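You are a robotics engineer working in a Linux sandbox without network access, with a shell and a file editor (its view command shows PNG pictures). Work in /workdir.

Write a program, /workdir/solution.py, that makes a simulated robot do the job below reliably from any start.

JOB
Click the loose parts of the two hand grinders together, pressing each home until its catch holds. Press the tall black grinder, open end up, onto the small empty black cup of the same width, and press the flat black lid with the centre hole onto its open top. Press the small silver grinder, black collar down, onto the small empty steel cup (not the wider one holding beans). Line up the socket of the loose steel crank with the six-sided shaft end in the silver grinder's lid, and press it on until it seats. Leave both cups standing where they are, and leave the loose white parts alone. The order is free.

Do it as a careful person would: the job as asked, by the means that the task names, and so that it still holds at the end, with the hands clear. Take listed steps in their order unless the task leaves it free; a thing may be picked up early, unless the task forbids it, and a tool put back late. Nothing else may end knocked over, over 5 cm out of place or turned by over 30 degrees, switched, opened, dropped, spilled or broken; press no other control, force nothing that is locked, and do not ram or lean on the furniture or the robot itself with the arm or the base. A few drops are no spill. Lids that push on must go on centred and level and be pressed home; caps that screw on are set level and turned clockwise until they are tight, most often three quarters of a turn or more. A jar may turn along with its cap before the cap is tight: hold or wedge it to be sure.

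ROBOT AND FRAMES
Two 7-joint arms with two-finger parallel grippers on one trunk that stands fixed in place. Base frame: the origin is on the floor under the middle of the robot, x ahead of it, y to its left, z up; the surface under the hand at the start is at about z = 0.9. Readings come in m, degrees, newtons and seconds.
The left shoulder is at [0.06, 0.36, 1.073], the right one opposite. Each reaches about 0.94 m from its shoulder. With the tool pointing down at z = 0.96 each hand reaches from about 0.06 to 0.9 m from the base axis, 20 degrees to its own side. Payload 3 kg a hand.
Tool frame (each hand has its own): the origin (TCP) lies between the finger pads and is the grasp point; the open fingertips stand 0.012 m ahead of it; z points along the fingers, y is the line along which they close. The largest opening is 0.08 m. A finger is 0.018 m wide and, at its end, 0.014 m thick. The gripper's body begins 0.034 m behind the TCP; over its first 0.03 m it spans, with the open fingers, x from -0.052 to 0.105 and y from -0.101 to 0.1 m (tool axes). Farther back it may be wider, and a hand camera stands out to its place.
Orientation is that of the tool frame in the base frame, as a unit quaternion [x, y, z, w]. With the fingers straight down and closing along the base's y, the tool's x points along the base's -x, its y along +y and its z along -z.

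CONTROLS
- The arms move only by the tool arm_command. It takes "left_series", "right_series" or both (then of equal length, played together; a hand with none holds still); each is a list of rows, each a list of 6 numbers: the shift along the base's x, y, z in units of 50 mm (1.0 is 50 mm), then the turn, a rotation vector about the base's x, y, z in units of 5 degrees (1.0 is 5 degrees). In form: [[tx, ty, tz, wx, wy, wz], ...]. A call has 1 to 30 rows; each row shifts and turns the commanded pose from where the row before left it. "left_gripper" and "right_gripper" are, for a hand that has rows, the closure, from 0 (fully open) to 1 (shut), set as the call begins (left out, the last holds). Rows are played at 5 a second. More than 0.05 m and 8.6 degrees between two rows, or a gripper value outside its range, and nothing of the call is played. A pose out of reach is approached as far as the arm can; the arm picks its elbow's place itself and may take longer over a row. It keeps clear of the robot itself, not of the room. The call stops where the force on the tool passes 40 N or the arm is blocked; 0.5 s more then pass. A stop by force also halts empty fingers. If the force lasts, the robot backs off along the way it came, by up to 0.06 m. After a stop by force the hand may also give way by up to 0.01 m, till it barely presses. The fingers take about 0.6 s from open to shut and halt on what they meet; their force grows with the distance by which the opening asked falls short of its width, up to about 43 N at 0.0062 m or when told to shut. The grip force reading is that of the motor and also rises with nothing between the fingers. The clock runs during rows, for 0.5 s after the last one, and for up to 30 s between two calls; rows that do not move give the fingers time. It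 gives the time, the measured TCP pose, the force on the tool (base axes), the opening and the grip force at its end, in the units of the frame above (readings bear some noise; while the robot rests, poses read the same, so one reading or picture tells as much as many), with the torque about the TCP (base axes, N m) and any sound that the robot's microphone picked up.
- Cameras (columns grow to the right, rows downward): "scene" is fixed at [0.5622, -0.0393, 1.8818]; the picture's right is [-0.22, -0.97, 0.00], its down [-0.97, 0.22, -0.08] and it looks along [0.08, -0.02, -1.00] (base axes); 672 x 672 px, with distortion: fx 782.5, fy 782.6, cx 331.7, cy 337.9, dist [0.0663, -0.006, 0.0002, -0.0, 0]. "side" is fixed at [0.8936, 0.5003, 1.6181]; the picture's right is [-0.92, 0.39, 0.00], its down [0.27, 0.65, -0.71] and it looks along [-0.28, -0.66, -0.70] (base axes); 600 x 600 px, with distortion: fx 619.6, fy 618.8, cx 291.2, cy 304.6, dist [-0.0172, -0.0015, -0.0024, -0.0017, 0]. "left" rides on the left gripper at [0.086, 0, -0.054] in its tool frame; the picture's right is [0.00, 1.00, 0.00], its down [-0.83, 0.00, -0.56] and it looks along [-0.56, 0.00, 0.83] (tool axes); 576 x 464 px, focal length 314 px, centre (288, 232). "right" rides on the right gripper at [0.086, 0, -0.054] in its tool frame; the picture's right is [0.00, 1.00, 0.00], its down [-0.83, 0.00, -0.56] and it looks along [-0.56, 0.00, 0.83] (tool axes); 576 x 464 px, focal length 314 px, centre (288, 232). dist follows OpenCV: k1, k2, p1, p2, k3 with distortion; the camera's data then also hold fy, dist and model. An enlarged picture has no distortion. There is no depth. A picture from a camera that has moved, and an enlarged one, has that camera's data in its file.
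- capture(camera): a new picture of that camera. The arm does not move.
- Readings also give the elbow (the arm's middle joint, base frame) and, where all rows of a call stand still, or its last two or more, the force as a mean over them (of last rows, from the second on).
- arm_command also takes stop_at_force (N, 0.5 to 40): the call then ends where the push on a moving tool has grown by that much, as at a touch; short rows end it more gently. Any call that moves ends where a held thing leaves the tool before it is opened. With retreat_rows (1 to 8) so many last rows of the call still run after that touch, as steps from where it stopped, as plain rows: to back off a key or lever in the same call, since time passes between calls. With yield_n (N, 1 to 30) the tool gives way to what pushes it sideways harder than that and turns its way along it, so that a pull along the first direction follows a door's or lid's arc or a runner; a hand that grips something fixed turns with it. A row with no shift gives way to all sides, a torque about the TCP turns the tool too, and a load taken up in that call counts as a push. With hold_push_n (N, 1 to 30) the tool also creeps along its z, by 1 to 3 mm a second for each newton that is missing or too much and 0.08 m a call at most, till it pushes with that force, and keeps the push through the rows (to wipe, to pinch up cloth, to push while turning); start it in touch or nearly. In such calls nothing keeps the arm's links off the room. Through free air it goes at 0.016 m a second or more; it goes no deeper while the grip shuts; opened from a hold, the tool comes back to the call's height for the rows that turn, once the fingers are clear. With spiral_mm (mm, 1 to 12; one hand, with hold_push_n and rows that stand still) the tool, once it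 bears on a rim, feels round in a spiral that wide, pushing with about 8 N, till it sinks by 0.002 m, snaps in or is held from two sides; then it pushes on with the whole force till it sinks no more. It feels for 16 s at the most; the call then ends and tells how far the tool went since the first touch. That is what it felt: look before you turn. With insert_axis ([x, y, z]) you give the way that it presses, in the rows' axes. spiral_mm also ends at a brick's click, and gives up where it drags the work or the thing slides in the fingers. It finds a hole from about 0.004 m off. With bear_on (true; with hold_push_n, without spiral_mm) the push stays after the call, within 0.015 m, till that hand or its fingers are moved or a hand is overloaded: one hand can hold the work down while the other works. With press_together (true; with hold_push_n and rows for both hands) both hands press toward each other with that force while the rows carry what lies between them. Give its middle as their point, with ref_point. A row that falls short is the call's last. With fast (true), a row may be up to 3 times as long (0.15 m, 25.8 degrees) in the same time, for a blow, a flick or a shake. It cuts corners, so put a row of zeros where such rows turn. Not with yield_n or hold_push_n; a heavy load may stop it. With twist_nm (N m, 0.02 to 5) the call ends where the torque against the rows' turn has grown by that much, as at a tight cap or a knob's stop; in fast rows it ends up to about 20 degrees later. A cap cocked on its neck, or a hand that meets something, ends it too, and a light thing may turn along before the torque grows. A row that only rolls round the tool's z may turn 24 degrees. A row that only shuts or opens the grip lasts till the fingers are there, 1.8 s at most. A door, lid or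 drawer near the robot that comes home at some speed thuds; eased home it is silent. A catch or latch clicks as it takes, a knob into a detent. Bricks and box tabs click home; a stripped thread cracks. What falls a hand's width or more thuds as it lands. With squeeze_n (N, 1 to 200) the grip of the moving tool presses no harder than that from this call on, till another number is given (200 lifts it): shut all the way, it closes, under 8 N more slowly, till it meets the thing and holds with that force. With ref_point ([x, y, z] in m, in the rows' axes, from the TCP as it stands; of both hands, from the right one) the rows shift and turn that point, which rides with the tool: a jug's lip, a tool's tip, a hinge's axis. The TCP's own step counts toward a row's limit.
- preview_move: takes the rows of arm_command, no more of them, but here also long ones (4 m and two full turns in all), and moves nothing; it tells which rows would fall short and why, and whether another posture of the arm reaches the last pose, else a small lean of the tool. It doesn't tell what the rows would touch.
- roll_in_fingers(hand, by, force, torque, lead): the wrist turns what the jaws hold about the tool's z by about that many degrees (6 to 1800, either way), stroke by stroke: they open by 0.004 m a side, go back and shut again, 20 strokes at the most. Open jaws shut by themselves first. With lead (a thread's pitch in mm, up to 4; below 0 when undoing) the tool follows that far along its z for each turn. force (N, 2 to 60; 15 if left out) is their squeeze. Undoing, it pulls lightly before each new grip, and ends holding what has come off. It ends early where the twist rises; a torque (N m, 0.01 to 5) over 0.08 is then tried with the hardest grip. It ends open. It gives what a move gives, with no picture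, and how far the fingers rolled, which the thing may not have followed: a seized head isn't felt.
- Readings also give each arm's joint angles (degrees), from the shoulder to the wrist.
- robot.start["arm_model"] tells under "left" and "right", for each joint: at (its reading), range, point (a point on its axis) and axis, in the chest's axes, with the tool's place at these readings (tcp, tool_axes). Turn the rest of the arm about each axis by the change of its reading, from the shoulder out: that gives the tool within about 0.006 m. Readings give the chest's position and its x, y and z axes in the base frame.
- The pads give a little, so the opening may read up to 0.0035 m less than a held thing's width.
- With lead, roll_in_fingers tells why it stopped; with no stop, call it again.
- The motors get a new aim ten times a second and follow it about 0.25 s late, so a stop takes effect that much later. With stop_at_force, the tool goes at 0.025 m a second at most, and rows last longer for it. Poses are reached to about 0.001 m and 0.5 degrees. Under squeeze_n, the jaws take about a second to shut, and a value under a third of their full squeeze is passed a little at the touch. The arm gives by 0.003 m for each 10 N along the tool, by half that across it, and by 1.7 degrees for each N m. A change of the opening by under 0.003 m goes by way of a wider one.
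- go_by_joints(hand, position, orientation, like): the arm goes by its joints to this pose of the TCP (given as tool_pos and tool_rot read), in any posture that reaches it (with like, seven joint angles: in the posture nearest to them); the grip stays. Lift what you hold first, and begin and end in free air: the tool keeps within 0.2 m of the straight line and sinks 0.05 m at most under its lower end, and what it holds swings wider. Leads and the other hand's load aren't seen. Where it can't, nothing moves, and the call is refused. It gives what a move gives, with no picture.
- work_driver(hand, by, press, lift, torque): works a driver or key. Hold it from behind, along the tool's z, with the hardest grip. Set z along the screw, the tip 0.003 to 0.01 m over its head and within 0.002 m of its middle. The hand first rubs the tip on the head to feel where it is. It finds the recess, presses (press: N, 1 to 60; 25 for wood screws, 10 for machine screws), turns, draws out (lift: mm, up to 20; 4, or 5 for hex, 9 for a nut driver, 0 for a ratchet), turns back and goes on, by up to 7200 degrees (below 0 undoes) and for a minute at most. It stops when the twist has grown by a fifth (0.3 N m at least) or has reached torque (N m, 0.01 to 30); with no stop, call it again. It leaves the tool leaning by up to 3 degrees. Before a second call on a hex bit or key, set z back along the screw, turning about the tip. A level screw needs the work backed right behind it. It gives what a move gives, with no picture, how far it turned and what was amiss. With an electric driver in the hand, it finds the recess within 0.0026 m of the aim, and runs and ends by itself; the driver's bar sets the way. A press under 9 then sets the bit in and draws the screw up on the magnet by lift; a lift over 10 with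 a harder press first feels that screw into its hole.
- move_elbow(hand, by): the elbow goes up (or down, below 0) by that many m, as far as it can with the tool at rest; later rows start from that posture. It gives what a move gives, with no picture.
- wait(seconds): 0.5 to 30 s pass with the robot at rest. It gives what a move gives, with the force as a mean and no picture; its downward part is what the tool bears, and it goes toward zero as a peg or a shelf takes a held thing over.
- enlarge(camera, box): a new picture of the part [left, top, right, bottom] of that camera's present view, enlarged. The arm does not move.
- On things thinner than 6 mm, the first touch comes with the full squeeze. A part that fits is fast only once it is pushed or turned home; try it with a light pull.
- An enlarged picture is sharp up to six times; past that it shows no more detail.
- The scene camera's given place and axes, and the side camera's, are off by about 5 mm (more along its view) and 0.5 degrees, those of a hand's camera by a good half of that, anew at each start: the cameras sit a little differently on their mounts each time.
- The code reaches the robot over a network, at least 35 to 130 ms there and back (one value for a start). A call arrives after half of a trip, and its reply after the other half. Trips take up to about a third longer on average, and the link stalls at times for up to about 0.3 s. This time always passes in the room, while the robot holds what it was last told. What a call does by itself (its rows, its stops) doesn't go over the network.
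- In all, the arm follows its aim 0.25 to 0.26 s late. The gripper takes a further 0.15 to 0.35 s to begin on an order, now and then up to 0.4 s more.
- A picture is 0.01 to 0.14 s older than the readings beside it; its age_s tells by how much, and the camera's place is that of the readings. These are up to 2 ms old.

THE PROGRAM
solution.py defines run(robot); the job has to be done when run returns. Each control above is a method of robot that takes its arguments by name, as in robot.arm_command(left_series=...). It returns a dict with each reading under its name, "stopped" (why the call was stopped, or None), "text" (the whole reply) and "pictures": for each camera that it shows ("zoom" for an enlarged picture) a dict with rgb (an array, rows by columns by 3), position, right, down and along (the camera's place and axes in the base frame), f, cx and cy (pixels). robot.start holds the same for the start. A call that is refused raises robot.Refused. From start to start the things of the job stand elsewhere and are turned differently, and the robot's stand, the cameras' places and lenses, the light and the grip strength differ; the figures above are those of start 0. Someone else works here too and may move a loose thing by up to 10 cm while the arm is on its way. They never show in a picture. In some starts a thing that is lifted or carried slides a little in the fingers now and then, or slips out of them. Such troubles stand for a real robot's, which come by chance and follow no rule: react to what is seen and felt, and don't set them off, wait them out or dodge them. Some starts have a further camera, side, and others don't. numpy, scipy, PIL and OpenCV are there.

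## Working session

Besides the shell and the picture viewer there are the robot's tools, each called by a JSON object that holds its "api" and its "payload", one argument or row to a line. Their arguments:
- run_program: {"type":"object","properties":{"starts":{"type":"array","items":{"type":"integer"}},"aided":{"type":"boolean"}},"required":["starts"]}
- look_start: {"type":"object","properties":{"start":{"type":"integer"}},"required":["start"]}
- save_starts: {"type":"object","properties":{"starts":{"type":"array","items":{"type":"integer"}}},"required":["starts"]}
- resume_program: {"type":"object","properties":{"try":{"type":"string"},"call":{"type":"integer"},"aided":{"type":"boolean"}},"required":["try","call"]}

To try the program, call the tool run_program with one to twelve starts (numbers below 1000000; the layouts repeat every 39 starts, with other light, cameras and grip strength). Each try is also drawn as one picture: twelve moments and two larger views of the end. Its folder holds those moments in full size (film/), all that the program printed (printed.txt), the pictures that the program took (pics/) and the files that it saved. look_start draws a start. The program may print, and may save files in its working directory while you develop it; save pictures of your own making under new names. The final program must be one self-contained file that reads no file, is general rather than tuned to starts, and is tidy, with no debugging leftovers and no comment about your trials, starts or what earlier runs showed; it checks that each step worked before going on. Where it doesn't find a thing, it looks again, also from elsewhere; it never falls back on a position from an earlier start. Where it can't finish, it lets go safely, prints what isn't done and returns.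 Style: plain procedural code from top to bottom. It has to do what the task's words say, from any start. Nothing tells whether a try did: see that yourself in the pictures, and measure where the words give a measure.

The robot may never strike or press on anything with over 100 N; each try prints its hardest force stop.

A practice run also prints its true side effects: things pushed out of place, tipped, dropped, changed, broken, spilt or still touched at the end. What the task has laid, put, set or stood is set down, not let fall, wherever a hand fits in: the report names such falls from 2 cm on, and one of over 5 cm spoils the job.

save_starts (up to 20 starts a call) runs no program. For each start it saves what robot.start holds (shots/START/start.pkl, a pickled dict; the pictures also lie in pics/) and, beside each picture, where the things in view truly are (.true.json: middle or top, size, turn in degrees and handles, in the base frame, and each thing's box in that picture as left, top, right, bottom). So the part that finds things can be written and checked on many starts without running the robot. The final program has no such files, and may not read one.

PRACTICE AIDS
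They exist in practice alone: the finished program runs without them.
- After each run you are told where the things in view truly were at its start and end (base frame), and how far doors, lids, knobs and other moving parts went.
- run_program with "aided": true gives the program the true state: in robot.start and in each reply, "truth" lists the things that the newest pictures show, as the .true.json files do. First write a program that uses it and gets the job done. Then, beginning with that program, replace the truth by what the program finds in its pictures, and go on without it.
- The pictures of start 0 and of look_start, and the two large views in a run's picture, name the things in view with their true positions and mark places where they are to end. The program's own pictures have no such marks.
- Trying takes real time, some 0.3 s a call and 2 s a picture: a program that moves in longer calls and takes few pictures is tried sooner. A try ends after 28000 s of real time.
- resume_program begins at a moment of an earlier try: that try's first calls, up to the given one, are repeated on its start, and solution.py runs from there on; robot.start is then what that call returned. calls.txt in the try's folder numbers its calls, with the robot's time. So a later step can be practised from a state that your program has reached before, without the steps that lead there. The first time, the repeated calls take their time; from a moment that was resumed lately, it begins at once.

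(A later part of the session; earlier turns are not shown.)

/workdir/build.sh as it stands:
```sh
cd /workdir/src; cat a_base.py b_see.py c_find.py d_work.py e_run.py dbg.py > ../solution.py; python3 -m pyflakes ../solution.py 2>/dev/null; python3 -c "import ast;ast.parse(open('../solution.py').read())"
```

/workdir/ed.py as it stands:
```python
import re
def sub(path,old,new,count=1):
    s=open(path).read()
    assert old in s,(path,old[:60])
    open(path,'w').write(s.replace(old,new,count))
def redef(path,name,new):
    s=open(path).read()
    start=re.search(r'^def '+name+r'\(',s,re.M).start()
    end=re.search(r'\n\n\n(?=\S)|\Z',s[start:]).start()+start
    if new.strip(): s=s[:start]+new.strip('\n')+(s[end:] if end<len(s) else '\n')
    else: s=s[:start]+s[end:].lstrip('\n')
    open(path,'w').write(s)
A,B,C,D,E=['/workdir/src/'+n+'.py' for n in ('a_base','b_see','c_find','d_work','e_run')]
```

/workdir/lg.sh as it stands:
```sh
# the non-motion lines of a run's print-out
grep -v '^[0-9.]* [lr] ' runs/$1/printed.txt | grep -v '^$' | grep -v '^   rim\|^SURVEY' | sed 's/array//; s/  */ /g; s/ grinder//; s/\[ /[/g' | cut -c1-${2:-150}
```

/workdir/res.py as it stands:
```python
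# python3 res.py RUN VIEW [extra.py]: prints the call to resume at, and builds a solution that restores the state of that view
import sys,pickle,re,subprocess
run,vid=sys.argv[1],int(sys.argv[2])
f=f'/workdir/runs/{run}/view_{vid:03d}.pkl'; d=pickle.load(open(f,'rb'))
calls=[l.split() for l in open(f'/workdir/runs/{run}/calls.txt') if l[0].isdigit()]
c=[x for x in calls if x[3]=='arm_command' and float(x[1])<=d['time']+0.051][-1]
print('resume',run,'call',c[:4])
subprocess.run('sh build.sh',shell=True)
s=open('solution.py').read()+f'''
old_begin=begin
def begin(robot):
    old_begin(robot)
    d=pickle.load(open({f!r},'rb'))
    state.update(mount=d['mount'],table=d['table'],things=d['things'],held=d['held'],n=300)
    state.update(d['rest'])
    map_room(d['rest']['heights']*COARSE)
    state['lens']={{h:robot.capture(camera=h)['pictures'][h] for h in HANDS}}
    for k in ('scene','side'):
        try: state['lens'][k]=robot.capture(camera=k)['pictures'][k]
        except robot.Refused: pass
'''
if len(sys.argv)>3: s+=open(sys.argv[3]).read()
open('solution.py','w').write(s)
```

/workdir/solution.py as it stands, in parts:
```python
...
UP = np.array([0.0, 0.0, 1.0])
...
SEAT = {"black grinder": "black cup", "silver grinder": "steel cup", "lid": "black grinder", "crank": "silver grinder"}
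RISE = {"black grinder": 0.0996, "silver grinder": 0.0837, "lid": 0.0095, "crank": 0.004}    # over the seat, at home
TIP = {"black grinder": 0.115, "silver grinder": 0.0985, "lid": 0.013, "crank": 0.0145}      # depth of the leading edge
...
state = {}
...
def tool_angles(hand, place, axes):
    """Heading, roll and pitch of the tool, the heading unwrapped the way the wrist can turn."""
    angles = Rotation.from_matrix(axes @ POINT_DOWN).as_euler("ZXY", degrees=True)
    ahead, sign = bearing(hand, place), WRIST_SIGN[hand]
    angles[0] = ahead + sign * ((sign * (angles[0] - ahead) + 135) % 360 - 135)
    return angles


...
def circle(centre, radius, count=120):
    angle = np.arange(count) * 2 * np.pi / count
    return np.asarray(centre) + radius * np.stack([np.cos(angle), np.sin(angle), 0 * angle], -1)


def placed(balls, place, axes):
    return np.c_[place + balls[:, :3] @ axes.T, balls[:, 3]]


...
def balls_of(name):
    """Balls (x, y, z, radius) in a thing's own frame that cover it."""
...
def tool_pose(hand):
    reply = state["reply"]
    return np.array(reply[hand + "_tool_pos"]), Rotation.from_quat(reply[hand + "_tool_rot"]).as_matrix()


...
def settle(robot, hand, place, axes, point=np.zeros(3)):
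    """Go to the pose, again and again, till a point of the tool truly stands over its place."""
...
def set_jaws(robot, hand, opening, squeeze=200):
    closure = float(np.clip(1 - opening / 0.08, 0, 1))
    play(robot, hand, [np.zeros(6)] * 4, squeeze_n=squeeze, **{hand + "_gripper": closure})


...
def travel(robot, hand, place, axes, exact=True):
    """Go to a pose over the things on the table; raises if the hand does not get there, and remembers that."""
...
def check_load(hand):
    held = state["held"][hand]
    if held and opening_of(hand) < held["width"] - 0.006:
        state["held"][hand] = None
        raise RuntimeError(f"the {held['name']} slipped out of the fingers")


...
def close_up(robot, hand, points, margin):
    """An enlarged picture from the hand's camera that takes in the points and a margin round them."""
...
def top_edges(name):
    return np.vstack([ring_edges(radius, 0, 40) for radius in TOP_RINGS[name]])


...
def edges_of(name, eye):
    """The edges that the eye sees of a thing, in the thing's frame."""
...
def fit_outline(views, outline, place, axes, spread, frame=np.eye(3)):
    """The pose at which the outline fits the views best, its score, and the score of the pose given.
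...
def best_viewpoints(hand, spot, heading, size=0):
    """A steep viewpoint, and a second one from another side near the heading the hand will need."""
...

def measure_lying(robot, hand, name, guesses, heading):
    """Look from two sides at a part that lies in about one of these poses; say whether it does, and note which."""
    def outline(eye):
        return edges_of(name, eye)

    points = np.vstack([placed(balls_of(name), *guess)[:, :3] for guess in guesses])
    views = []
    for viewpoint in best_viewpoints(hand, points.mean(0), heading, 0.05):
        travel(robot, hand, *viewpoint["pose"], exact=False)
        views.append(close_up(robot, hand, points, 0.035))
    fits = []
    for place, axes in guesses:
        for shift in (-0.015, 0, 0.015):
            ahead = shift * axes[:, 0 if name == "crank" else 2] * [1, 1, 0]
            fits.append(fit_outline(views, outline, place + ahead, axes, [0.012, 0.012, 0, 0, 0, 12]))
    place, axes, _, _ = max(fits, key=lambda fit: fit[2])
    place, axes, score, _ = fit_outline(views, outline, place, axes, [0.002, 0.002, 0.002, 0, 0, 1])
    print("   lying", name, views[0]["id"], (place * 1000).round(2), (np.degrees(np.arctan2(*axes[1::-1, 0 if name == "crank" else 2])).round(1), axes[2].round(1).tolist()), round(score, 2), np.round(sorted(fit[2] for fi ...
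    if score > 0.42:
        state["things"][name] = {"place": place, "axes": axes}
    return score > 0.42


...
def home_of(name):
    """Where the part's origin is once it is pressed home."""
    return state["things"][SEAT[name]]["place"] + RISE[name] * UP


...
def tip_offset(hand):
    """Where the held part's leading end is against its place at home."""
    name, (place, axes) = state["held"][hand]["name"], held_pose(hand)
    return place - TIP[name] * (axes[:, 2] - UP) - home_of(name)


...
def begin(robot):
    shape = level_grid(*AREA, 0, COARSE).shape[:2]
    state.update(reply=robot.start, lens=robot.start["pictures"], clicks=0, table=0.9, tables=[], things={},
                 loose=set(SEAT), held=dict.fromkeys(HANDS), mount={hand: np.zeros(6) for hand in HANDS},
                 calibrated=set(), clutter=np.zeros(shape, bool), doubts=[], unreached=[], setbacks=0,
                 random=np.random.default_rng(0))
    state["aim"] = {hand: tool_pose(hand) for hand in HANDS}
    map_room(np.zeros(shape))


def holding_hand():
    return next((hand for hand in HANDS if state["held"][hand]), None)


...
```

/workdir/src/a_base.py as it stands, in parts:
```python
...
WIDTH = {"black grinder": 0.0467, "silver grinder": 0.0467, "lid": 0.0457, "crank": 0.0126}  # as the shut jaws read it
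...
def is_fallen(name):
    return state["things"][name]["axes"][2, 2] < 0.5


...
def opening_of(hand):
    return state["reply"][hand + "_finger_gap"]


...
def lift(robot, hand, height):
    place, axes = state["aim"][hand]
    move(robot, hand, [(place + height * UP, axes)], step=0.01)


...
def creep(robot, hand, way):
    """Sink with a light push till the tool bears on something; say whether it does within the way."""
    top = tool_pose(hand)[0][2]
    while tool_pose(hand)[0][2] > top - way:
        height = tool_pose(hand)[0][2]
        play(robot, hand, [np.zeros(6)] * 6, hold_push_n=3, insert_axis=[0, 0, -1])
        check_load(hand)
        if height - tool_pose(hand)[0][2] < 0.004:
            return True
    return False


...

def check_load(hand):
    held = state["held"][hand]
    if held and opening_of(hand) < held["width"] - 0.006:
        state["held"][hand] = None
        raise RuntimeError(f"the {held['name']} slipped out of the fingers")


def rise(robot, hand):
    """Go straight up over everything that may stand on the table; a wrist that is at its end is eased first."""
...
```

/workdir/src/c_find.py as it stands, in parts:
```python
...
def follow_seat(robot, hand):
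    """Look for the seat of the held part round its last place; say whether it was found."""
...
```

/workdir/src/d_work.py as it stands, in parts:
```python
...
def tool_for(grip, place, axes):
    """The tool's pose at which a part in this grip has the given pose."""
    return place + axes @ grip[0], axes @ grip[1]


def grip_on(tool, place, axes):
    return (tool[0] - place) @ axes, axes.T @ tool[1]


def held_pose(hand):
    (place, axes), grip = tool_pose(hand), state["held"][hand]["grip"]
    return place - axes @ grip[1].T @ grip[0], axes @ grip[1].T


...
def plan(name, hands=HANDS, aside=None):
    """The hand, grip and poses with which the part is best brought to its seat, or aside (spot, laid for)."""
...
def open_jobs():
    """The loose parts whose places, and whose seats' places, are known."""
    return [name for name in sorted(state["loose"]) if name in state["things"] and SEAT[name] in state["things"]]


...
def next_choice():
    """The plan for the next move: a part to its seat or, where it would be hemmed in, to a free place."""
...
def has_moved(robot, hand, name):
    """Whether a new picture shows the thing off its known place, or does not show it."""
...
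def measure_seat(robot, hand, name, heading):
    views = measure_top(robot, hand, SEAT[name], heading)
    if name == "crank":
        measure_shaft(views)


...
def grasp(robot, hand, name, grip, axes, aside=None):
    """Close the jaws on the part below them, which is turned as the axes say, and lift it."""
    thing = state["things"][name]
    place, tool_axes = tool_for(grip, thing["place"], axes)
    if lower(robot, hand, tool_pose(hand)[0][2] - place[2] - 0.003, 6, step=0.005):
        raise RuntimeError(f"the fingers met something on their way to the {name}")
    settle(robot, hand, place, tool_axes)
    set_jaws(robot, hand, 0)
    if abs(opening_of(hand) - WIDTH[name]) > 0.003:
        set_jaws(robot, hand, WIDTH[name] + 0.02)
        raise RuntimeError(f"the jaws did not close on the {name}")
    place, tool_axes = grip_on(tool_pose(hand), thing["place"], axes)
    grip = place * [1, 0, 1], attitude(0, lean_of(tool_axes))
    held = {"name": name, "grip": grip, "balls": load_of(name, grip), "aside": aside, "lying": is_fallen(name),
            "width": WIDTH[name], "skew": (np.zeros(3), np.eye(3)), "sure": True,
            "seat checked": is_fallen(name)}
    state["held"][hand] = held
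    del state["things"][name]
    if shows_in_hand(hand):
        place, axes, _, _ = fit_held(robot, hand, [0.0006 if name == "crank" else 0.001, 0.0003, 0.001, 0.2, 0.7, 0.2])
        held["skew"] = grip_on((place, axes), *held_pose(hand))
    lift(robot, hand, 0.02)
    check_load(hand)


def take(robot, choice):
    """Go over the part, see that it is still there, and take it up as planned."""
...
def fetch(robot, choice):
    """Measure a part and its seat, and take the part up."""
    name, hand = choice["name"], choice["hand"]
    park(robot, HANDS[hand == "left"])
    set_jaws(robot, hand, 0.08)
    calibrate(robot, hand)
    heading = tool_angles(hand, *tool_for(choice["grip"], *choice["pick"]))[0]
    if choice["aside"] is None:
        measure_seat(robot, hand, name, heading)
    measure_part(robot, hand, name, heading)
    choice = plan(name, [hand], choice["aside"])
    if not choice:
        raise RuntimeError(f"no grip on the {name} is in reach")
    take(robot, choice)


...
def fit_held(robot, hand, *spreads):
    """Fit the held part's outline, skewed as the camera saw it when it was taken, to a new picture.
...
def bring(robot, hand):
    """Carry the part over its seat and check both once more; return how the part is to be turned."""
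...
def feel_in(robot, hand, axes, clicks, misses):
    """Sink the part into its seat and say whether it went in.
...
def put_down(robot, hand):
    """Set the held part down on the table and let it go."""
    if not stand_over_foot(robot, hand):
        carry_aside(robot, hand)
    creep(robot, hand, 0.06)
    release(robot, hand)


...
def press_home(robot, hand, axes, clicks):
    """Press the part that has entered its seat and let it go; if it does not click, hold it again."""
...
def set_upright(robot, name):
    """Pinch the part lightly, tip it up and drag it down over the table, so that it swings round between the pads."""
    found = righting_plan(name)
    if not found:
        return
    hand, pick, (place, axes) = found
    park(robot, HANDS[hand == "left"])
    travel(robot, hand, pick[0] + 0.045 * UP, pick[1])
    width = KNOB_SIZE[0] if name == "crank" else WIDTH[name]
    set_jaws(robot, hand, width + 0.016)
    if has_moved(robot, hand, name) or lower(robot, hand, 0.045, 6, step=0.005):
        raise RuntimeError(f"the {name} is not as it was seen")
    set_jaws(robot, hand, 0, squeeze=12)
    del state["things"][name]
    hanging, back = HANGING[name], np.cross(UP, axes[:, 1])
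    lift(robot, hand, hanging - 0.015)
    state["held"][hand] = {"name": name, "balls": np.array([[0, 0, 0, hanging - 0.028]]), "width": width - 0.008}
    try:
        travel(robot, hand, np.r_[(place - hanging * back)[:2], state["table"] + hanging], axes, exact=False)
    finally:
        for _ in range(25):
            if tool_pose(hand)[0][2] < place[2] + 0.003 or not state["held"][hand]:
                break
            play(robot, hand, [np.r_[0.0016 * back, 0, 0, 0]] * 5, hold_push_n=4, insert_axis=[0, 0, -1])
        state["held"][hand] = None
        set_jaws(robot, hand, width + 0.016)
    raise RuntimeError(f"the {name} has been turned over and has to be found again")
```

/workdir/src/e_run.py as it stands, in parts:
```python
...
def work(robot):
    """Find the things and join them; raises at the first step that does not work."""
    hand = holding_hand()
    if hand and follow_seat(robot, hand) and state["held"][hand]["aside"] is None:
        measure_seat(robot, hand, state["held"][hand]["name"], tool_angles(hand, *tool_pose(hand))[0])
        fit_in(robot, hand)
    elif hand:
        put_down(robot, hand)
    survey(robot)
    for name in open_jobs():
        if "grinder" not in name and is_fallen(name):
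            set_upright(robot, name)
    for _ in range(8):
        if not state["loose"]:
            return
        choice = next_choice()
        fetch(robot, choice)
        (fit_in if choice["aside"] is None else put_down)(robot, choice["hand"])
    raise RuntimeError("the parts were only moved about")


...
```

View /workdir/v/ends.png

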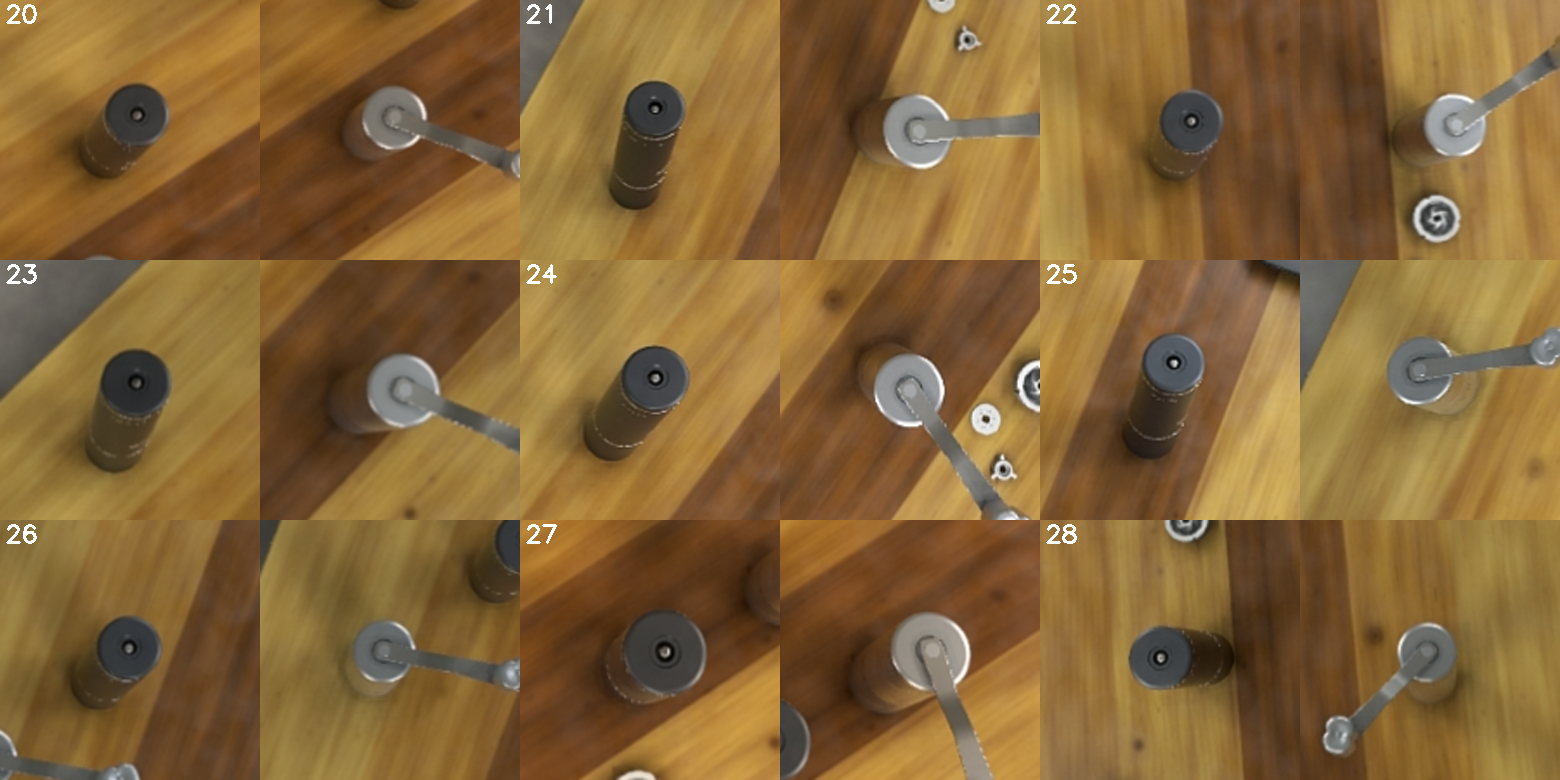

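```bash
cd /workdir; python3 - <<'E'
from ed import *
sub(A,'''        state["held"][hand] = None
        raise RuntimeError(f"the {held['name']} slipped''','''        state["held"][hand], name = None, held["name"]
        if SEAT[name] in state["things"] and name != "crank":
            if np.linalg.norm((tool_pose(hand)[0] - state["things"][SEAT[name]]["place"])[:2]) < 0.07:
                state["lost"] = hand, name
        raise RuntimeError(f"the {held['name']} slipped''')
sub(A,"the {held['name']} slipped","the {name} slipped")
redef(B,'measure_lying','''def two_views(robot, hand, points, heading):
    """Enlarged pictures of the points and their surroundings from two sides."""
    views = []
    for viewpoint in best_viewpoints(hand, points.mean(0), heading, 0.05):
        travel(robot, hand, *viewpoint["pose"], exact=False)
        views.append(close_up(robot, hand, points, 0.035))
    return views


def measure_lying(robot, hand, name, guesses, heading):
    """Look from two sides at a part that lies in about one of these poses; say whether it does, and note which."""
    def outline(eye):
        return edges_of(name, eye)

    views = two_views(robot, hand, np.vstack([placed(balls_of(name), *guess)[:, :3] for guess in guesses]), heading)
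    fits = []
    for place, axes in guesses:
        for shift in (-0.015, 0, 0.015):
            ahead = shift * axes[:, 0 if name == "crank" else 2] * [1, 1, 0]
            fits.append(fit_outline(views, outline, place + ahead, axes, [0.012, 0.012, 0, 0, 0, 12]))
    place, axes, _, _ = max(fits, key=lambda fit: fit[2])
    place, axes, score, _ = fit_outline(views, outline, place, axes, [0.002, 0.002, 0.002, 0, 0, 1])
    print("   lying", name, views[0]["id"], (place * 1000).round(2), (np.degrees(np.arctan2(*axes[1::-1, 0 if name == "crank" else 2])).round(1), axes[2].round(1).tolist()), round(score, 2), np.round(sorted(fit[2] for fit in fits)[::-1][:7], 2))  #DBG
    if score > 0.42:
        state["things"][name] = {"place": place, "axes": axes}
    return score > 0.42
''')
sub(E,'''setbacks=0,
                 random''','''setbacks=0,
                 lost=None, random''')
E
cat > src/x_t10.py <<'E'
def run(robot):
    begin(robot)
    hand=holding_hand(); name=state['held'][hand]['name']
    p,a=state['aim'][hand]
    settle(robot,hand,p+np.array(OFF)/1000,a)
    print('OFFSET',(tip_offset(hand)*1000).round(1))
    set_jaws(robot,hand,0.08); state['held'][hand]=None
    state['things'][name]={'place':home_of(name)+0.02*UP,'axes':np.eye(3)}
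    home,way=home_of(name),TIP[name]-RISE[name]
    views=two_views(robot,hand,circle(home+way*UP,0.01,4),tool_angles(hand,*tool_pose(hand))[0])
    place,axes,score,_=fit_outline(views,lambda eye: top_edges(name),home+(way/2+0.002)*UP,np.eye(3),[0.015,0.015,way/2+0.004,12,12,0])
    print('PERCH',name,((place-home)*1000).round(1),axes[:,2].round(2),round(score,2),state['clicks'],' '*3000)
E
grep "again" runs/044_start22/printed.txt; cat > dr.sh <<'E'
# sh dr.sh VIEW "x,y,z" shim
python3 res.py 044_start22 $1 src/$3; echo "OFF=[$2]" >> solution.py
E
sh dr.sh 35 "2,1,0" x_t10.py
```

```text
   again black grinder 31 [ 0.19 -0.34  0.  ] 0.0 0.59 0.53
   again black cup 34 [0.06 0.17 0.  ] 0.0 0.46 0.32
   again lid 39 [-0.39  0.47  0.  ] 0.0 0.79 0.3
   again black grinder 42 [-0.   -0.12  0.  ] 0.0 0.54 0.49
   again silver grinder 47 [0.54 0.17 0.  ] 0.0 0.53 0.4
   again steel cup 51 [-0.52 -0.41  0.  ] 0.0 0.48 0.32
   again crank 56 [-0.05 -0.53  0.  ] 0.1 0.71 0.4
   again silver grinder 59 [-1.16 -0.46  0.  ] 0.0 0.42 0.17
resume 044_start22 call ['91', '237.8', 's', 'arm_command']
```

```bash
cd /workdir; for v in 42 51; do sh dr.sh $v "0,0,0" x_t10.py; done; sh dr.sh 34 "2,1,0" x_t10.py
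```

```text
resume 044_start22 call ['115', '283.4', 's', 'arm_command']
resume 044_start22 call ['173', '383.7', 's', 'arm_command']
resume 044_start22 call ['76', '208.2', 's', 'arm_command']
```

{"api": "resume_program", "payload": {
  "try": "044_start22",
  "call": 76
}}

```text
start 22: the program ran to its end; ended at 230 s after 17 calls; force stops 0; side effects: tall grinder tipped; picture: runs/045_start22/film.png
truly, at the start (base frame, m): tall grinder catch cup middle [0.681, 0.084, 0.926], turned -141.0 degrees; tall coffee grinder middle [0.71, 0.01, 0.973], turned 90.0 degrees; small grinder catch cup middle [0.836, -0.028, 0.926], turned 9.0 degrees; small grinder hex drive middle [0.69, -0.25, 0.998], turned 90.0 degrees; small grinder lid middle [0.69, -0.25, 1.0], turned 90.0 degrees; small coffee grinder middle [0.69, -0.25, 0.961], turned 90.0 degrees; tall grinder shaft middle [0.71, 0.01, 0.957], turned to -0.0 degrees (shut 0.0, open 360.0); plunger middle [0.599, 0.455, 1.023], turned 110.0 degrees; small grinder crank handle middle [0.56, -0.131, 0.902], turned 90.0 degrees; tall grinder lid middle [0.67, 0.28, 0.906], turned 90.0 degrees; tall grinder ring burr middle [0.71, 0.01, 0.918], turned 90.0 degrees; glass succulent planter middle [0.59, -0.56, 0.942], turned 90.0 degrees; tall grinder cone burr middle [0.71, 0.01, 0.918], turned 90.0 degrees; small grinder crank knob middle [0.56, -0.08, 0.923], turned to -0.0 degrees (shut 0.0, open 360.0); coffee press middle [0.59, 0.48, 0.986], turned 110.0 degrees; small grinder click washer middle [0.825, -0.142, 0.902], turned 105.0 degrees
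truly, at the end (base frame, m): tall grinder catch cup middle [0.665, 0.108, 0.926], turned -143.0 degrees; tall coffee grinder middle [0.797, 0.041, 0.924], turned -167.0 degrees; small grinder catch cup middle [0.836, -0.028, 0.926], turned 9.0 degrees; small grinder hex drive middle [0.69, -0.25, 0.998], turned 90.0 degrees; tall grinder adjustment nut middle [0.78, 0.108, 0.924], turned -167.0 degrees; tall grinder click washer middle [0.783, 0.104, 0.924], turned -167.0 degrees; tall grinder ring burr middle [0.785, 0.094, 0.924], turned -167.0 degrees; tall grinder shaft middle [0.794, 0.056, 0.924], turned to -0.0 degrees (shut 0.0, open 360.0); small grinder crank knob middle [0.56, -0.08, 0.923], turned to -0.0 degrees (shut 0.0, open 360.0); tall grinder lid middle [0.67, 0.28, 0.906], turned 90.0 degrees; small grinder crank handle middle [0.56, -0.131, 0.902], turned 90.0 degrees; small grinder ring burr middle [0.843, -0.096, 0.907], turned -12.0 degrees; small grinder cone burr middle [0.843, -0.096, 0.908], turned 110.0 degrees; steel dosing cup middle [0.95, 0.17, 0.93], turned 90.0 degrees; small grinder lid middle [0.69, -0.25, 1.0], turned 90.0 degrees; small grinder click washer middle [0.825, -0.142, 0.902], turned 105.0 degrees
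truly, parts that move: tall grinder shaft turns from 0 (shut) to 360 (open) degrees: -0 at the start, -0 to -0 on the way, -0 at the end; small grinder crank knob turns from 0 (shut) to 360 (open) degrees: -0 at the start, -0 to -0 on the way, -0 at the end; kitchen scale tare button slides from 0 (shut) to 2 (open) mm: -0 at the start, -0 to -0 on the way, -0 at the end
```

```bash
cd /workdir; r=$(ls -d runs/* | tail -1); grep -h "^OFFSET\|^PERCH\|heard\|Error" $r/printed.txt | sed 's/.*\(heard.*\)/\1/' | cut -c1-150; sh dr.sh 42 "2,1,0" x_t10.py
```

```text
OFFSET [ 0.9  2.5 44.3]
PERCH black grinder [-13.8   2.9   0.2] [0.14 0.07 0.99] 0.11 0                                                                                       
resume 044_start22 call ['115', '283.4', 's', 'arm_command']
```

{"api": "resume_program", "payload": {
  "try": "044_start22",
  "call": 115
}}

```text
start 22: the program ran to its end; ended at 298 s after 12 calls; force stops 0; side effects: none; picture: runs/046_start22/film.png
truly, at the start (base frame, m): tall grinder catch cup middle [0.681, 0.084, 0.926], turned -141.0 degrees; tall coffee grinder middle [0.71, 0.01, 0.973], turned 90.0 degrees; small grinder catch cup middle [0.836, -0.028, 0.926], turned 9.0 degrees; small grinder hex drive middle [0.69, -0.25, 0.998], turned 90.0 degrees; small grinder lid middle [0.69, -0.25, 1.0], turned 90.0 degrees; small coffee grinder middle [0.69, -0.25, 0.961], turned 90.0 degrees; tall grinder shaft middle [0.71, 0.01, 0.957], turned to -0.0 degrees (shut 0.0, open 360.0); plunger middle [0.599, 0.455, 1.023], turned 110.0 degrees; small grinder crank handle middle [0.56, -0.131, 0.902], turned 90.0 degrees; tall grinder lid middle [0.67, 0.28, 0.906], turned 90.0 degrees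; tall grinder ring burr middle [0.71, 0.01, 0.918], turned 90.0 degrees; glass succulent planter middle [0.59, -0.56, 0.942], turned 90.0 degrees; tall grinder cone burr middle [0.71, 0.01, 0.918], turned 90.0 degrees; small grinder crank knob middle [0.56, -0.08, 0.923], turned to -0.0 degrees (shut 0.0, open 360.0); coffee press middle [0.59, 0.48, 0.986], turned 110.0 degrees; small grinder click washer middle [0.825, -0.142, 0.902], turned 105.0 degrees
truly, at the end (base frame, m): tall grinder catch cup middle [0.681, 0.084, 0.926], turned -141.0 degrees; tall coffee grinder middle [0.681, 0.084, 1.002], turned 90.0 degrees; small grinder catch cup middle [0.836, -0.028, 0.926], turned 9.0 degrees; small grinder hex drive middle [0.69, -0.25, 0.998], turned 90.0 degrees; tall grinder lid middle [0.684, 0.085, 1.059], turned 90.0 degrees; tall grinder shaft middle [0.681, 0.084, 0.987], turned to -0.0 degrees (shut 0.0, open 360.0); small grinder crank knob middle [0.56, -0.08, 0.923], turned to -0.0 degrees (shut 0.0, open 360.0); small grinder crank handle middle [0.56, -0.131, 0.902], turned 90.0 degrees; small grinder ring burr middle [0.843, -0.096, 0.907], turned -12.0 degrees; small grinder cone burr middle [0.843, -0.096, 0.908], turned 110.0 degrees; steel dosing cup middle [0.95, 0.17, 0.93], turned 90.0 degrees; small grinder lid middle [0.69, -0.25, 1.0], turned 90.0 degrees; small grinder click washer middle [0.825, -0.142, 0.902], turned 105.0 degrees; plunger middle [0.599, 0.455, 1.023], turned 110.0 degrees; small coffee grinder middle [0.69, -0.25, 0.961], turned 90.0 degrees; small grinder adjustment nut middle [0.855, -0.162, 0.903], turned 130.0 degrees
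truly, parts that move: tall grinder shaft turns from 0 (shut) to 360 (open) degrees: -0 at the start, -0 to -0 on the way, -0 at the end; small grinder crank knob turns from 0 (shut) to 360 (open) degrees: -0 at the start, -0 to -0 on the way, -0 at the end; kitchen scale tare button slides from 0 (shut) to 2 (open) mm: -0 at the start, -0 to -0 on the way, -0 at the end
```

```bash
cd /workdir; r=$(ls -d runs/* | tail -1); grep -h "^OFFSET\|^PERCH\|heard\|Error" $r/printed.txt | sed 's/.*\(heard.*\)/\1/' | cut -c1-150; sh dr.sh 51 "0,0,0" x_t10.py
```

```text
OFFSET [ 3.   0.7 33.1]
PERCH lid [3.5 0.5 3.9] [0.03 0.02 1.  ] 0.64 0                                                                                                       
resume 044_start22 call ['173', '383.7', 's', 'arm_command']
```

{"api": "resume_program", "payload": {
  "try": "044_start22",
  "call": 173
}}

```text
start 22: the program ran to its end; ended at 399 s after 10 calls; force stops 0; side effects: grinder cup tipped; grinder tipped; grinder cup was pushed out of place; picture: runs/047_start22/film.png
truly, at the start (base frame, m): tall grinder catch cup middle [0.681, 0.084, 0.926], turned -141.0 degrees; tall coffee grinder middle [0.71, 0.01, 0.973], turned 90.0 degrees; small grinder catch cup middle [0.836, -0.028, 0.926], turned 9.0 degrees; small grinder hex drive middle [0.69, -0.25, 0.998], turned 90.0 degrees; small grinder lid middle [0.69, -0.25, 1.0], turned 90.0 degrees; small coffee grinder middle [0.69, -0.25, 0.961], turned 90.0 degrees; tall grinder shaft middle [0.71, 0.01, 0.957], turned to -0.0 degrees (shut 0.0, open 360.0); plunger middle [0.599, 0.455, 1.023], turned 110.0 degrees; small grinder crank handle middle [0.56, -0.131, 0.902], turned 90.0 degrees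; tall grinder lid middle [0.67, 0.28, 0.906], turned 90.0 degrees; tall grinder ring burr middle [0.71, 0.01, 0.918], turned 90.0 degrees; glass succulent planter middle [0.59, -0.56, 0.942], turned 90.0 degrees; tall grinder cone burr middle [0.71, 0.01, 0.918], turned 90.0 degrees; small grinder crank knob middle [0.56, -0.08, 0.923], turned to -0.0 degrees (shut 0.0, open 360.0); coffee press middle [0.59, 0.48, 0.986], turned 110.0 degrees; small grinder click washer middle [0.825, -0.142, 0.902], turned 105.0 degrees
truly, at the end (base frame, m): tall grinder catch cup middle [0.681, 0.084, 0.926], turned -141.0 degrees; tall coffee grinder middle [0.681, 0.084, 1.002], turned 90.0 degrees; small grinder catch cup middle [0.729, 0.015, 0.924], turned -44.0 degrees; tall grinder lid middle [0.681, 0.084, 1.054], turned 90.0 degrees; small grinder ring burr middle [0.843, -0.096, 0.907], turned -12.0 degrees; small grinder cone burr middle [0.843, -0.096, 0.908], turned 110.0 degrees; small grinder click washer middle [0.825, -0.142, 0.902], turned 105.0 degrees; small coffee grinder middle [0.641, -0.028, 0.924], turned 141.0 degrees; small grinder adjustment nut middle [0.855, -0.162, 0.903], turned 130.0 degrees; small grinder lid middle [0.616, -0.059, 0.924], turned 141.0 degrees; plunger middle [0.599, 0.455, 1.023], turned 110.0 degrees; small grinder crank handle middle [0.56, -0.131, 0.902], turned 90.0 degrees; coffee press middle [0.59, 0.48, 0.986], turned 110.0 degrees; steel dosing cup middle [0.95, 0.17, 0.93], turned 90.0 degrees
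truly, parts that move: tall grinder shaft turns from 0 (shut) to 360 (open) degrees: -0 at the start, -0 to -0 on the way, -0 at the end; small grinder crank knob turns from 0 (shut) to 360 (open) degrees: -0 at the start, -0 to -0 on the way, -0 at the end
```

```bash
cd /workdir; r=$(ls -d runs/* | tail -1); grep -h "^OFFSET\|^PERCH\|heard\|Error" $r/printed.txt | sed 's/.*\(heard.*\)/\1/' | cut -c1-150
```

```text
OFFSET [ 1.2  1.6 43.8]
heard: thud']
PERCH silver grinder [-2.4 -9.8 17. ] [0.31 0.04 0.95] 0.09 0                                                                                         
```

```bash
cd /workdir; python3 - <<'E'
from ed import *
redef(A,'check_load','''def check_load(hand):
    held = state["held"][hand]
    if held and opening_of(hand) < held["width"] - 0.006:
        state["held"][hand], seat = None, state["things"].get(SEAT[held["name"]])
        if held["name"] != "crank" and seat and np.linalg.norm((tool_pose(hand)[0] - seat["place"])[:2]) < 0.07:
            state["lost over seat"] = hand, held["name"], held["clicks"]
        raise RuntimeError(f"the {held['name']} slipped out of the fingers")
''')
sub(D,'''            "seat checked": is_fallen(name)}''','''            "seat checked": is_fallen(name), "clicks": state["clicks"]}''')
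sub(D,'''    state["held"][hand] = {"name": name, "balls": np.array([[0, 0, 0, hanging - 0.028]]), "width": width - 0.008}
''','''    state["held"][hand] = {"name": name, "balls": np.array([[0, 0, 0, hanging - 0.028]]), "width": width - 0.008,
                           "clicks": state["clicks"]}
''')
redef(D,'fit_in','''def note_home(name):
    state["things"][name]["place"][2] = home_of(name)[2]
    state["loose"].remove(name)
    print(f"the {name} has clicked onto the {SEAT[name]}")
    print("DONE", name)  #DBG


def fit_in(robot, hand):
    """Bring the held part to its seat and press it in till its catch clicks."""
    name, misses = state["held"][hand]["name"], []
    for _ in range(5):
        axes, clicks = bring(robot, hand), state["clicks"]
        if feel_in(robot, hand, axes, clicks, misses) and press_home(robot, hand, axes, clicks):
            note_home(name)
            return
        lift(robot, hand, 0.025)
    put_down(robot, hand)
    raise RuntimeError(f"the {name} did not go home")


def clear_seat(robot, hand, name, clicks):
    """Look whether a round part that slipped out over its seat rests on it; unless it is home, take it up again."""
    home, way = home_of(name), TIP[name] - RISE[name]
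    state["things"][name] = {"place": home + way * UP, "axes": np.eye(3)}
    views = two_views(robot, hand, circle(home + way * UP, 0.01, 4), tool_angles(hand, *tool_pose(hand))[0])
    place, axes, score, _ = fit_outline(views, lambda eye: top_edges(name), home + (way / 2 + 0.003) * UP, np.eye(3),
                                        [0.02, 0.02, way / 2 + 0.004, 12, 12, 0])
    print("PERCH", name, ((place - home) * 1000).round(1), axes[:, 2].round(2), round(score, 2))  #DBG
    if score < 0.4 or place[2] < home[2] - 0.003:
        del state["things"][name]
        return
    state["things"][name]["place"] = place
    if state["clicks"] > clicks and np.linalg.norm(place - home) < 0.002:
        note_home(name)
        return
    take(robot, name, hand)
    fit_in(robot, hand)
''')
redef(D,'take','''def take(robot, name, hand, aside=None):
    """Choose a grip on a part that has been measured, go over it, see that it is still there, and take it up."""
    choice = plan(name, [hand], aside)
    if not choice:
        raise RuntimeError(f"no grip on the {name} is in reach")
    place, axes = tool_for(choice["grip"], *choice["pick"])
    travel(robot, hand, place + 0.045 * UP, axes)
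    set_jaws(robot, hand, WIDTH[name] + 0.02)
    if has_moved(robot, hand, name):
        raise RuntimeError(f"the {name} has moved")
    grasp(robot, hand, name, choice["grip"], choice["pick"][1], aside)
''')
sub(D,'''    choice = plan(name, [hand], choice["aside"])
    if not choice:
        raise RuntimeError(f"no grip on the {name} is in reach")
    take(robot, choice)
''','''    take(robot, name, hand, choice["aside"])
''')
sub(E,'''                 lost=None, random''','''                 random''')
sub(E,'''        put_down(robot, hand)
    survey(robot)
''','''        put_down(robot, hand)
    elif "lost over seat" in state:
        clear_seat(robot, *state.pop("lost over seat"))
    survey(robot)
''')
E
cat > src/x_t10.py <<'E'
old_work=work
def work(robot):
    if 'dropped' not in state:
        state['dropped']=1
        hand=holding_hand(); name=state['held'][hand]['name']; state['held'][hand]['clicks']=0
        p,a=state['aim'][hand]
        settle(robot,hand,p+np.array(OFF)/1000,a)
        print('OFFSET',(tip_offset(hand)*1000).round(1))
        set_jaws(robot,hand,WIDTH[name]+0.004)
        if name=='lid': set_jaws(robot,hand,0)
        else: state['held'][hand]['width']=1
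        check_load(hand)
    old_work(robot)
old_survey=survey
def survey(robot):
    state['loose']=set()
E
sed -n '/^def work/,/^def finish/p' src/e_run.py; sh dr.sh 42 "2,1,0" x_t10.py
```

```text
def work(robot):
    """Find the things and join them; raises at the first step that does not work."""
    hand = holding_hand()
    if hand and follow_seat(robot, hand) and state["held"][hand]["aside"] is None:
        measure_seat(robot, hand, state["held"][hand]["name"], tool_angles(hand, *tool_pose(hand))[0])
        fit_in(robot, hand)
    elif hand:
        put_down(robot, hand)
    elif "lost over seat" in state:
        clear_seat(robot, *state.pop("lost over seat"))
    survey(robot)
    for name in open_jobs():
        if "grinder" not in name and is_fallen(name):
            set_upright(robot, name)
    for _ in range(8):
        if not state["loose"]:
            return
        choice = next_choice()
        fetch(robot, choice)
        (fit_in if choice["aside"] is None else put_down)(robot, choice["hand"])
    raise RuntimeError("the parts were only moved about")


def finish(robot):
resume 044_start22 call ['115', '283.4', 's', 'arm_command']
```

{"api": "resume_program", "payload": {
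  "try": "044_start22",
  "call": 115
}}

```text
start 22: the program ran to its end; ended at 369 s after 57 calls; force stops 0; side effects: none; picture: runs/048_start22/film.png
truly, at the start (base frame, m): tall grinder catch cup middle [0.681, 0.084, 0.926], turned -141.0 degrees; tall coffee grinder middle [0.71, 0.01, 0.973], turned 90.0 degrees; small grinder catch cup middle [0.836, -0.028, 0.926], turned 9.0 degrees; small grinder hex drive middle [0.69, -0.25, 0.998], turned 90.0 degrees; small grinder lid middle [0.69, -0.25, 1.0], turned 90.0 degrees; small coffee grinder middle [0.69, -0.25, 0.961], turned 90.0 degrees; tall grinder shaft middle [0.71, 0.01, 0.957], turned to -0.0 degrees (shut 0.0, open 360.0); plunger middle [0.599, 0.455, 1.023], turned 110.0 degrees; small grinder crank handle middle [0.56, -0.131, 0.902], turned 90.0 degrees; tall grinder lid middle [0.67, 0.28, 0.906], turned 90.0 degrees; tall grinder ring burr middle [0.71, 0.01, 0.918], turned 90.0 degrees; glass succulent planter middle [0.59, -0.56, 0.942], turned 90.0 degrees; tall grinder cone burr middle [0.71, 0.01, 0.918], turned 90.0 degrees; small grinder crank knob middle [0.56, -0.08, 0.923], turned to -0.0 degrees (shut 0.0, open 360.0); coffee press middle [0.59, 0.48, 0.986], turned 110.0 degrees; small grinder click washer middle [0.825, -0.142, 0.902], turned 105.0 degrees
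truly, at the end (base frame, m): tall grinder catch cup middle [0.681, 0.084, 0.926], turned -141.0 degrees; tall coffee grinder middle [0.681, 0.084, 1.002], turned 90.0 degrees; small grinder catch cup middle [0.836, -0.028, 0.926], turned 9.0 degrees; small grinder hex drive middle [0.69, -0.25, 0.998], turned 90.0 degrees; plunger middle [0.599, 0.455, 1.023], turned 110.0 degrees; coffee press middle [0.59, 0.48, 0.986], turned 110.0 degrees; small grinder lid middle [0.69, -0.25, 1.0], turned 90.0 degrees; glass succulent planter middle [0.59, -0.56, 0.942], turned 90.0 degrees; small coffee grinder middle [0.69, -0.25, 0.961], turned 90.0 degrees; small grinder crank handle middle [0.56, -0.131, 0.902], turned 90.0 degrees
truly, parts that move: tall grinder shaft turns from 0 (shut) to 360 (open) degrees: -0 at the start, -0 to -0 on the way, -0 at the end; small grinder crank knob turns from 0 (shut) to 360 (open) degrees: -0 at the start, -0 to -0 on the way, -0 at the end
```

```bash
cd /workdir; r=$(ls runs | tail -1); sh lg.sh $r 130 | head -30
```

```text
OFFSET [2.5 0.2 32.6]
setback: the lid slipped out of the fingers
ERR the lid slipped out of the fingers
PERCH lid [-0.3 0.2 2.6] [-0.14 0.01 0.99] 0.71
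 again lid 303 [-0.2 0.05 0. ] 0.0 0.43 0.41
 grip lid 304 tip [0. 0.26 0.39] turn [-0.2 -1.1 0. ] 0.25 0.15 []
 grip lid 305 tip [1.89 -0.01 -0.76] turn [0.3 -6. -0.1] 0.49 0.26 []
SLID
 grip lid 306 tip [0.15 0.06 -0.17] turn [0.3 -0. -0.1] 0.51 0.49 []
 again black 307 [-0.13 0.19 0. ] 0.0 0.54 0.4
FEEL lid [-0. -0. 0.] [-1.1 0.3 0.8]
PRESS 8 [681.2 83.6 1066.6] 0
LEFT lid [0.2 -0.6 -0.5]
PRESS 12 [680.5 82.9 1073.3] 1
HOME lid [0.5 -1.2 -0. ] True
the lid has clicked onto the black
DONE lid
END set() 1 1 
```

```bash
cd /workdir; python3 - <<'E'
from ed import *
sub(D,'''    take(robot, name, hand)
    fit_in(robot, hand)
''','''    state["lost over seat"] = hand, name, clicks
    take(robot, name, hand)
    del state["lost over seat"]
    fit_in(robot, hand)
''')
sub(D,'''        place, axes, _, _ = fit_held(robot, hand, [0.0006 if name == "crank" else 0.001, 0.0003, 0.001, 0.2, 0.7, 0.2])
        held["skew"] = grip_on((place, axes), *held_pose(hand))
''','''        spread = [0.0006 if name == "crank" else 0.001, 0.0003, 0.001, 0.2, 0.7, 0.2]
        place, axes, score, _ = fit_held(robot, hand, spread)
        if score > 0.35:
            held["skew"] = grip_on((place, axes), *held_pose(hand))
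''')
redef(E,'work','''def recover(robot):
    """Go on after a setback that has left a part in a hand, or perhaps on top of its seat."""
    hand = holding_hand()
    if not hand:
        clear_seat(robot, *state.pop("lost over seat"))
    elif follow_seat(robot, hand) and state["held"][hand]["aside"] is None:
        measure_seat(robot, hand, state["held"][hand]["name"], tool_angles(hand, *tool_pose(hand))[0])
        fit_in(robot, hand)
    else:
        put_down(robot, hand)


def work(robot):
    """Find the things and join them; raises at the first step that does not work."""
    survey(robot)
    for name in open_jobs():
        if "grinder" not in name and is_fallen(name):
            set_upright(robot, name)
    for _ in range(8):
        choice = next_choice()
        fetch(robot, choice)
        (fit_in if choice["aside"] is None else put_down)(robot, choice["hand"])
        if not state["loose"]:
            return
    raise RuntimeError("the parts were only moved about")
''')
sub(E,'''            work(robot)
''','''            (recover if holding_hand() or "lost over seat" in state else work)(robot)
''')
E
cat > src/x_t10.py <<'E'
old_recover=recover
def recover(robot):
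    if 'dropped' not in state:
        state['dropped']=1
        hand=holding_hand(); name=state['held'][hand]['name']; state['held'][hand]['clicks']=0
        p,a=state['aim'][hand]
        settle(robot,hand,p+np.array(OFF)/1000-tip_offset(hand)*[1,1,0],a)
        print('OFFSET',(tip_offset(hand)*1000).round(1))
        set_jaws(robot,hand,WIDTH[name]+0.002)
        if name=='lid': set_jaws(robot,hand,0)
        else: state['held'][hand]['width']=1
        check_load(hand)
    old_recover(robot)
def work(robot):
    print('WORK',state['loose']); state['loose']=set()
E
sh dr.sh 34 "0,0,-22" x_t10.py
```

```text
resume 044_start22 call ['76', '208.2', 's', 'arm_command']
```

{"api": "resume_program", "payload": {
  "try": "044_start22",
  "call": 76
}}

```text
start 22: the program ran to its end; ended at 408 s after 139 calls; force stops 0; side effects: none; picture: runs/049_start22/film.png
truly, at the start (base frame, m): tall grinder catch cup middle [0.681, 0.084, 0.926], turned -141.0 degrees; tall coffee grinder middle [0.71, 0.01, 0.973], turned 90.0 degrees; small grinder catch cup middle [0.836, -0.028, 0.926], turned 9.0 degrees; small grinder hex drive middle [0.69, -0.25, 0.998], turned 90.0 degrees; small grinder lid middle [0.69, -0.25, 1.0], turned 90.0 degrees; small coffee grinder middle [0.69, -0.25, 0.961], turned 90.0 degrees; tall grinder shaft middle [0.71, 0.01, 0.957], turned to -0.0 degrees (shut 0.0, open 360.0); plunger middle [0.599, 0.455, 1.023], turned 110.0 degrees; small grinder crank handle middle [0.56, -0.131, 0.902], turned 90.0 degrees; tall grinder lid middle [0.67, 0.28, 0.906], turned 90.0 degrees; tall grinder ring burr middle [0.71, 0.01, 0.918], turned 90.0 degrees; glass succulent planter middle [0.59, -0.56, 0.942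], turned 90.0 degrees; tall grinder cone burr middle [0.71, 0.01, 0.918], turned 90.0 degrees; small grinder crank knob middle [0.56, -0.08, 0.923], turned to -0.0 degrees (shut 0.0, open 360.0); coffee press middle [0.59, 0.48, 0.986], turned 110.0 degrees; small grinder click washer middle [0.825, -0.142, 0.902], turned 105.0 degrees
truly, at the end (base frame, m): tall grinder catch cup middle [0.681, 0.085, 0.926], turned -141.0 degrees; tall coffee grinder middle [0.681, 0.085, 1.002], turned 90.0 degrees; small grinder catch cup middle [0.836, -0.028, 0.926], turned 9.0 degrees; small grinder hex drive middle [0.69, -0.25, 0.998], turned 90.0 degrees; plunger middle [0.599, 0.455, 1.023], turned 110.0 degrees; coffee press middle [0.59, 0.48, 0.986], turned 110.0 degrees; small grinder lid middle [0.69, -0.25, 1.0], turned 90.0 degrees; glass succulent planter middle [0.59, -0.56, 0.942], turned 90.0 degrees; small coffee grinder middle [0.69, -0.25, 0.961], turned 90.0 degrees; small grinder crank handle middle [0.56, -0.131, 0.902], turned 90.0 degrees
truly, parts that move: tall grinder shaft turns from 0 (shut) to 360 (open) degrees: -0 at the start, -0 to -0 on the way, -0 at the end; small grinder crank knob turns from 0 (shut) to 360 (open) degrees: -0 at the start, -0 to -0 on the way, -0 at the end
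```

```bash
cd /workdir; r=$(ls runs | tail -1); sh lg.sh $r 130 | head -30; grep -o "heard.*" runs/$r/printed.txt
```

```text
OFFSET [0.2 -0.2 22.9]
setback: the black slipped out of the fingers
ERR the black slipped out of the fingers
PERCH black [0.4 0.6 1.7] [-0.01 0.01 1. ] 0.69
 again black 303 [0.6 -0.03 0. ] 0.0 0.59 0.45
 grip black 304 tip [0.31 0.23 -0.11] turn [0.1 -0.1 0. ] 0.58 0.45 []
 grip black 305 tip [0.21 0.11 -1.19] turn [0. 0.9 -0. ] 0.72 0.62 []
SLID
 again black cup 306 [0.31 1.07 0. ] 0.0 0.48 0.24
FEEL black [-0. -0. 0.] [-0.5 0.7 15.7]
FEEL black [0.1 -0.1 0. ] [0. -0. 15.4]
FEEL black [-0. -0.3 0. ] [-0.1 0.1 15.5]
FEEL black [0.5 -0.4 0. ] [0.6 -0.2 15.5]
FEEL black [-0.4 -0.6 0. ] [-0.3 -0.6 15.6]
 grip black 307 tip [-0.07 -0.06 -0.02] turn [-0.1 0. 0. ] 0.73 0.72 []
 again black cup 308 [-0.15 1.24 0. ] 0.0 0.49 0.23
FEEL black [0.5 0.6 0. ] [0.4 0.3 15.4]
FEEL black [-0.9 -0.1 0. ] [-1.1 -0.1 15.7]
FEEL black [0.4 1. 0. ] [0.6 1.5 15.1]
FEEL black [0.4 -1. 0. ] [0. -1.1 15.5]
FEEL black [1. 0.4 0. ] [1. -0.4 15.3]
 grip black 309 tip [-0.15 -0.06 -0.06] turn [-0.1 0.1 0. ] 0.69 0.68 []
 again black cup 310 [-0.15 1.09 0. ] 0.0 0.45 0.24
FEEL black [0.8 0.7 0. ] [1.2 0.9 15.1]
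FEEL black [-0. 0.9 0. ] [-0.2 1.5 15.3]
FEEL black [-0.9 -0.7 0. ] [-1.5 -0.4 15.5]
FEEL black [-0.9 0.6 0. ] [-1. 0.6 15.5]
FEEL black [-0.8 -0.9 0. ] [-1.2 -0.5 15.4]
 grip black 311 tip [-0.22 -0.01 0.14] turn [-0. 0. 0.1] 0.71 0.67 []
 again black cup 312 [0. 1.06 0. ] 0.0 0.49 0.24
heard: snap']
```

```bash
cd /workdir; python3 - <<'E'
from ed import *
sub(D,'''    del state["lost over seat"]
    fit_in(robot, hand)
''','''    del state["lost over seat"]
''')
E
sh dr.sh 51 "0,0,-22" x_t10.py
```

```text
resume 044_start22 call ['173', '383.7', 's', 'arm_command']
```

{"api": "resume_program", "payload": {
  "try": "044_start22",
  "call": 173
}}

```text
start 22: the program ran to its end; ended at 419 s after 21 calls; force stops 0; side effects: grinder cup tipped; grinder tipped; grinder cup was pushed out of place; picture: runs/050_start22/film.png
truly, at the start (base frame, m): tall grinder catch cup middle [0.681, 0.084, 0.926], turned -141.0 degrees; tall coffee grinder middle [0.71, 0.01, 0.973], turned 90.0 degrees; small grinder catch cup middle [0.836, -0.028, 0.926], turned 9.0 degrees; small grinder hex drive middle [0.69, -0.25, 0.998], turned 90.0 degrees; small grinder lid middle [0.69, -0.25, 1.0], turned 90.0 degrees; small coffee grinder middle [0.69, -0.25, 0.961], turned 90.0 degrees; tall grinder shaft middle [0.71, 0.01, 0.957], turned to -0.0 degrees (shut 0.0, open 360.0); plunger middle [0.599, 0.455, 1.023], turned 110.0 degrees; small grinder crank handle middle [0.56, -0.131, 0.902], turned 90.0 degrees; tall grinder lid middle [0.67, 0.28, 0.906], turned 90.0 degrees; tall grinder ring burr middle [0.71, 0.01, 0.918], turned 90.0 degrees; glass succulent planter middle [0.59, -0.56, 0.942], turned 90.0 degrees; tall grinder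 cone burr middle [0.71, 0.01, 0.918], turned 90.0 degrees; small grinder crank knob middle [0.56, -0.08, 0.923], turned to -0.0 degrees (shut 0.0, open 360.0); coffee press middle [0.59, 0.48, 0.986], turned 110.0 degrees; small grinder click washer middle [0.825, -0.142, 0.902], turned 105.0 degrees
truly, at the end (base frame, m): tall grinder catch cup middle [0.681, 0.084, 0.926], turned -141.0 degrees; tall coffee grinder middle [0.681, 0.084, 1.002], turned 90.0 degrees; small grinder catch cup middle [0.857, -0.052, 0.923], turned -77.0 degrees; plunger middle [0.599, 0.455, 1.023], turned 110.0 degrees; coffee press middle [0.59, 0.48, 0.986], turned 110.0 degrees; glass succulent planter middle [0.59, -0.56, 0.942], turned 90.0 degrees; small grinder crank handle middle [0.56, -0.131, 0.902], turned 90.0 degrees
truly, parts that move: tall grinder shaft turns from 0 (shut) to 360 (open) degrees: -0 at the start, -0 to -0 on the way, -0 at the end; small grinder crank knob turns from 0 (shut) to 360 (open) degrees: -0 at the start, -0 to -0 on the way, -0 at the end; small grinder shaft turns from 0 (shut) to 360 (open) degrees: 0 at the start, 0 to 0 on the way, 0 at the end
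```

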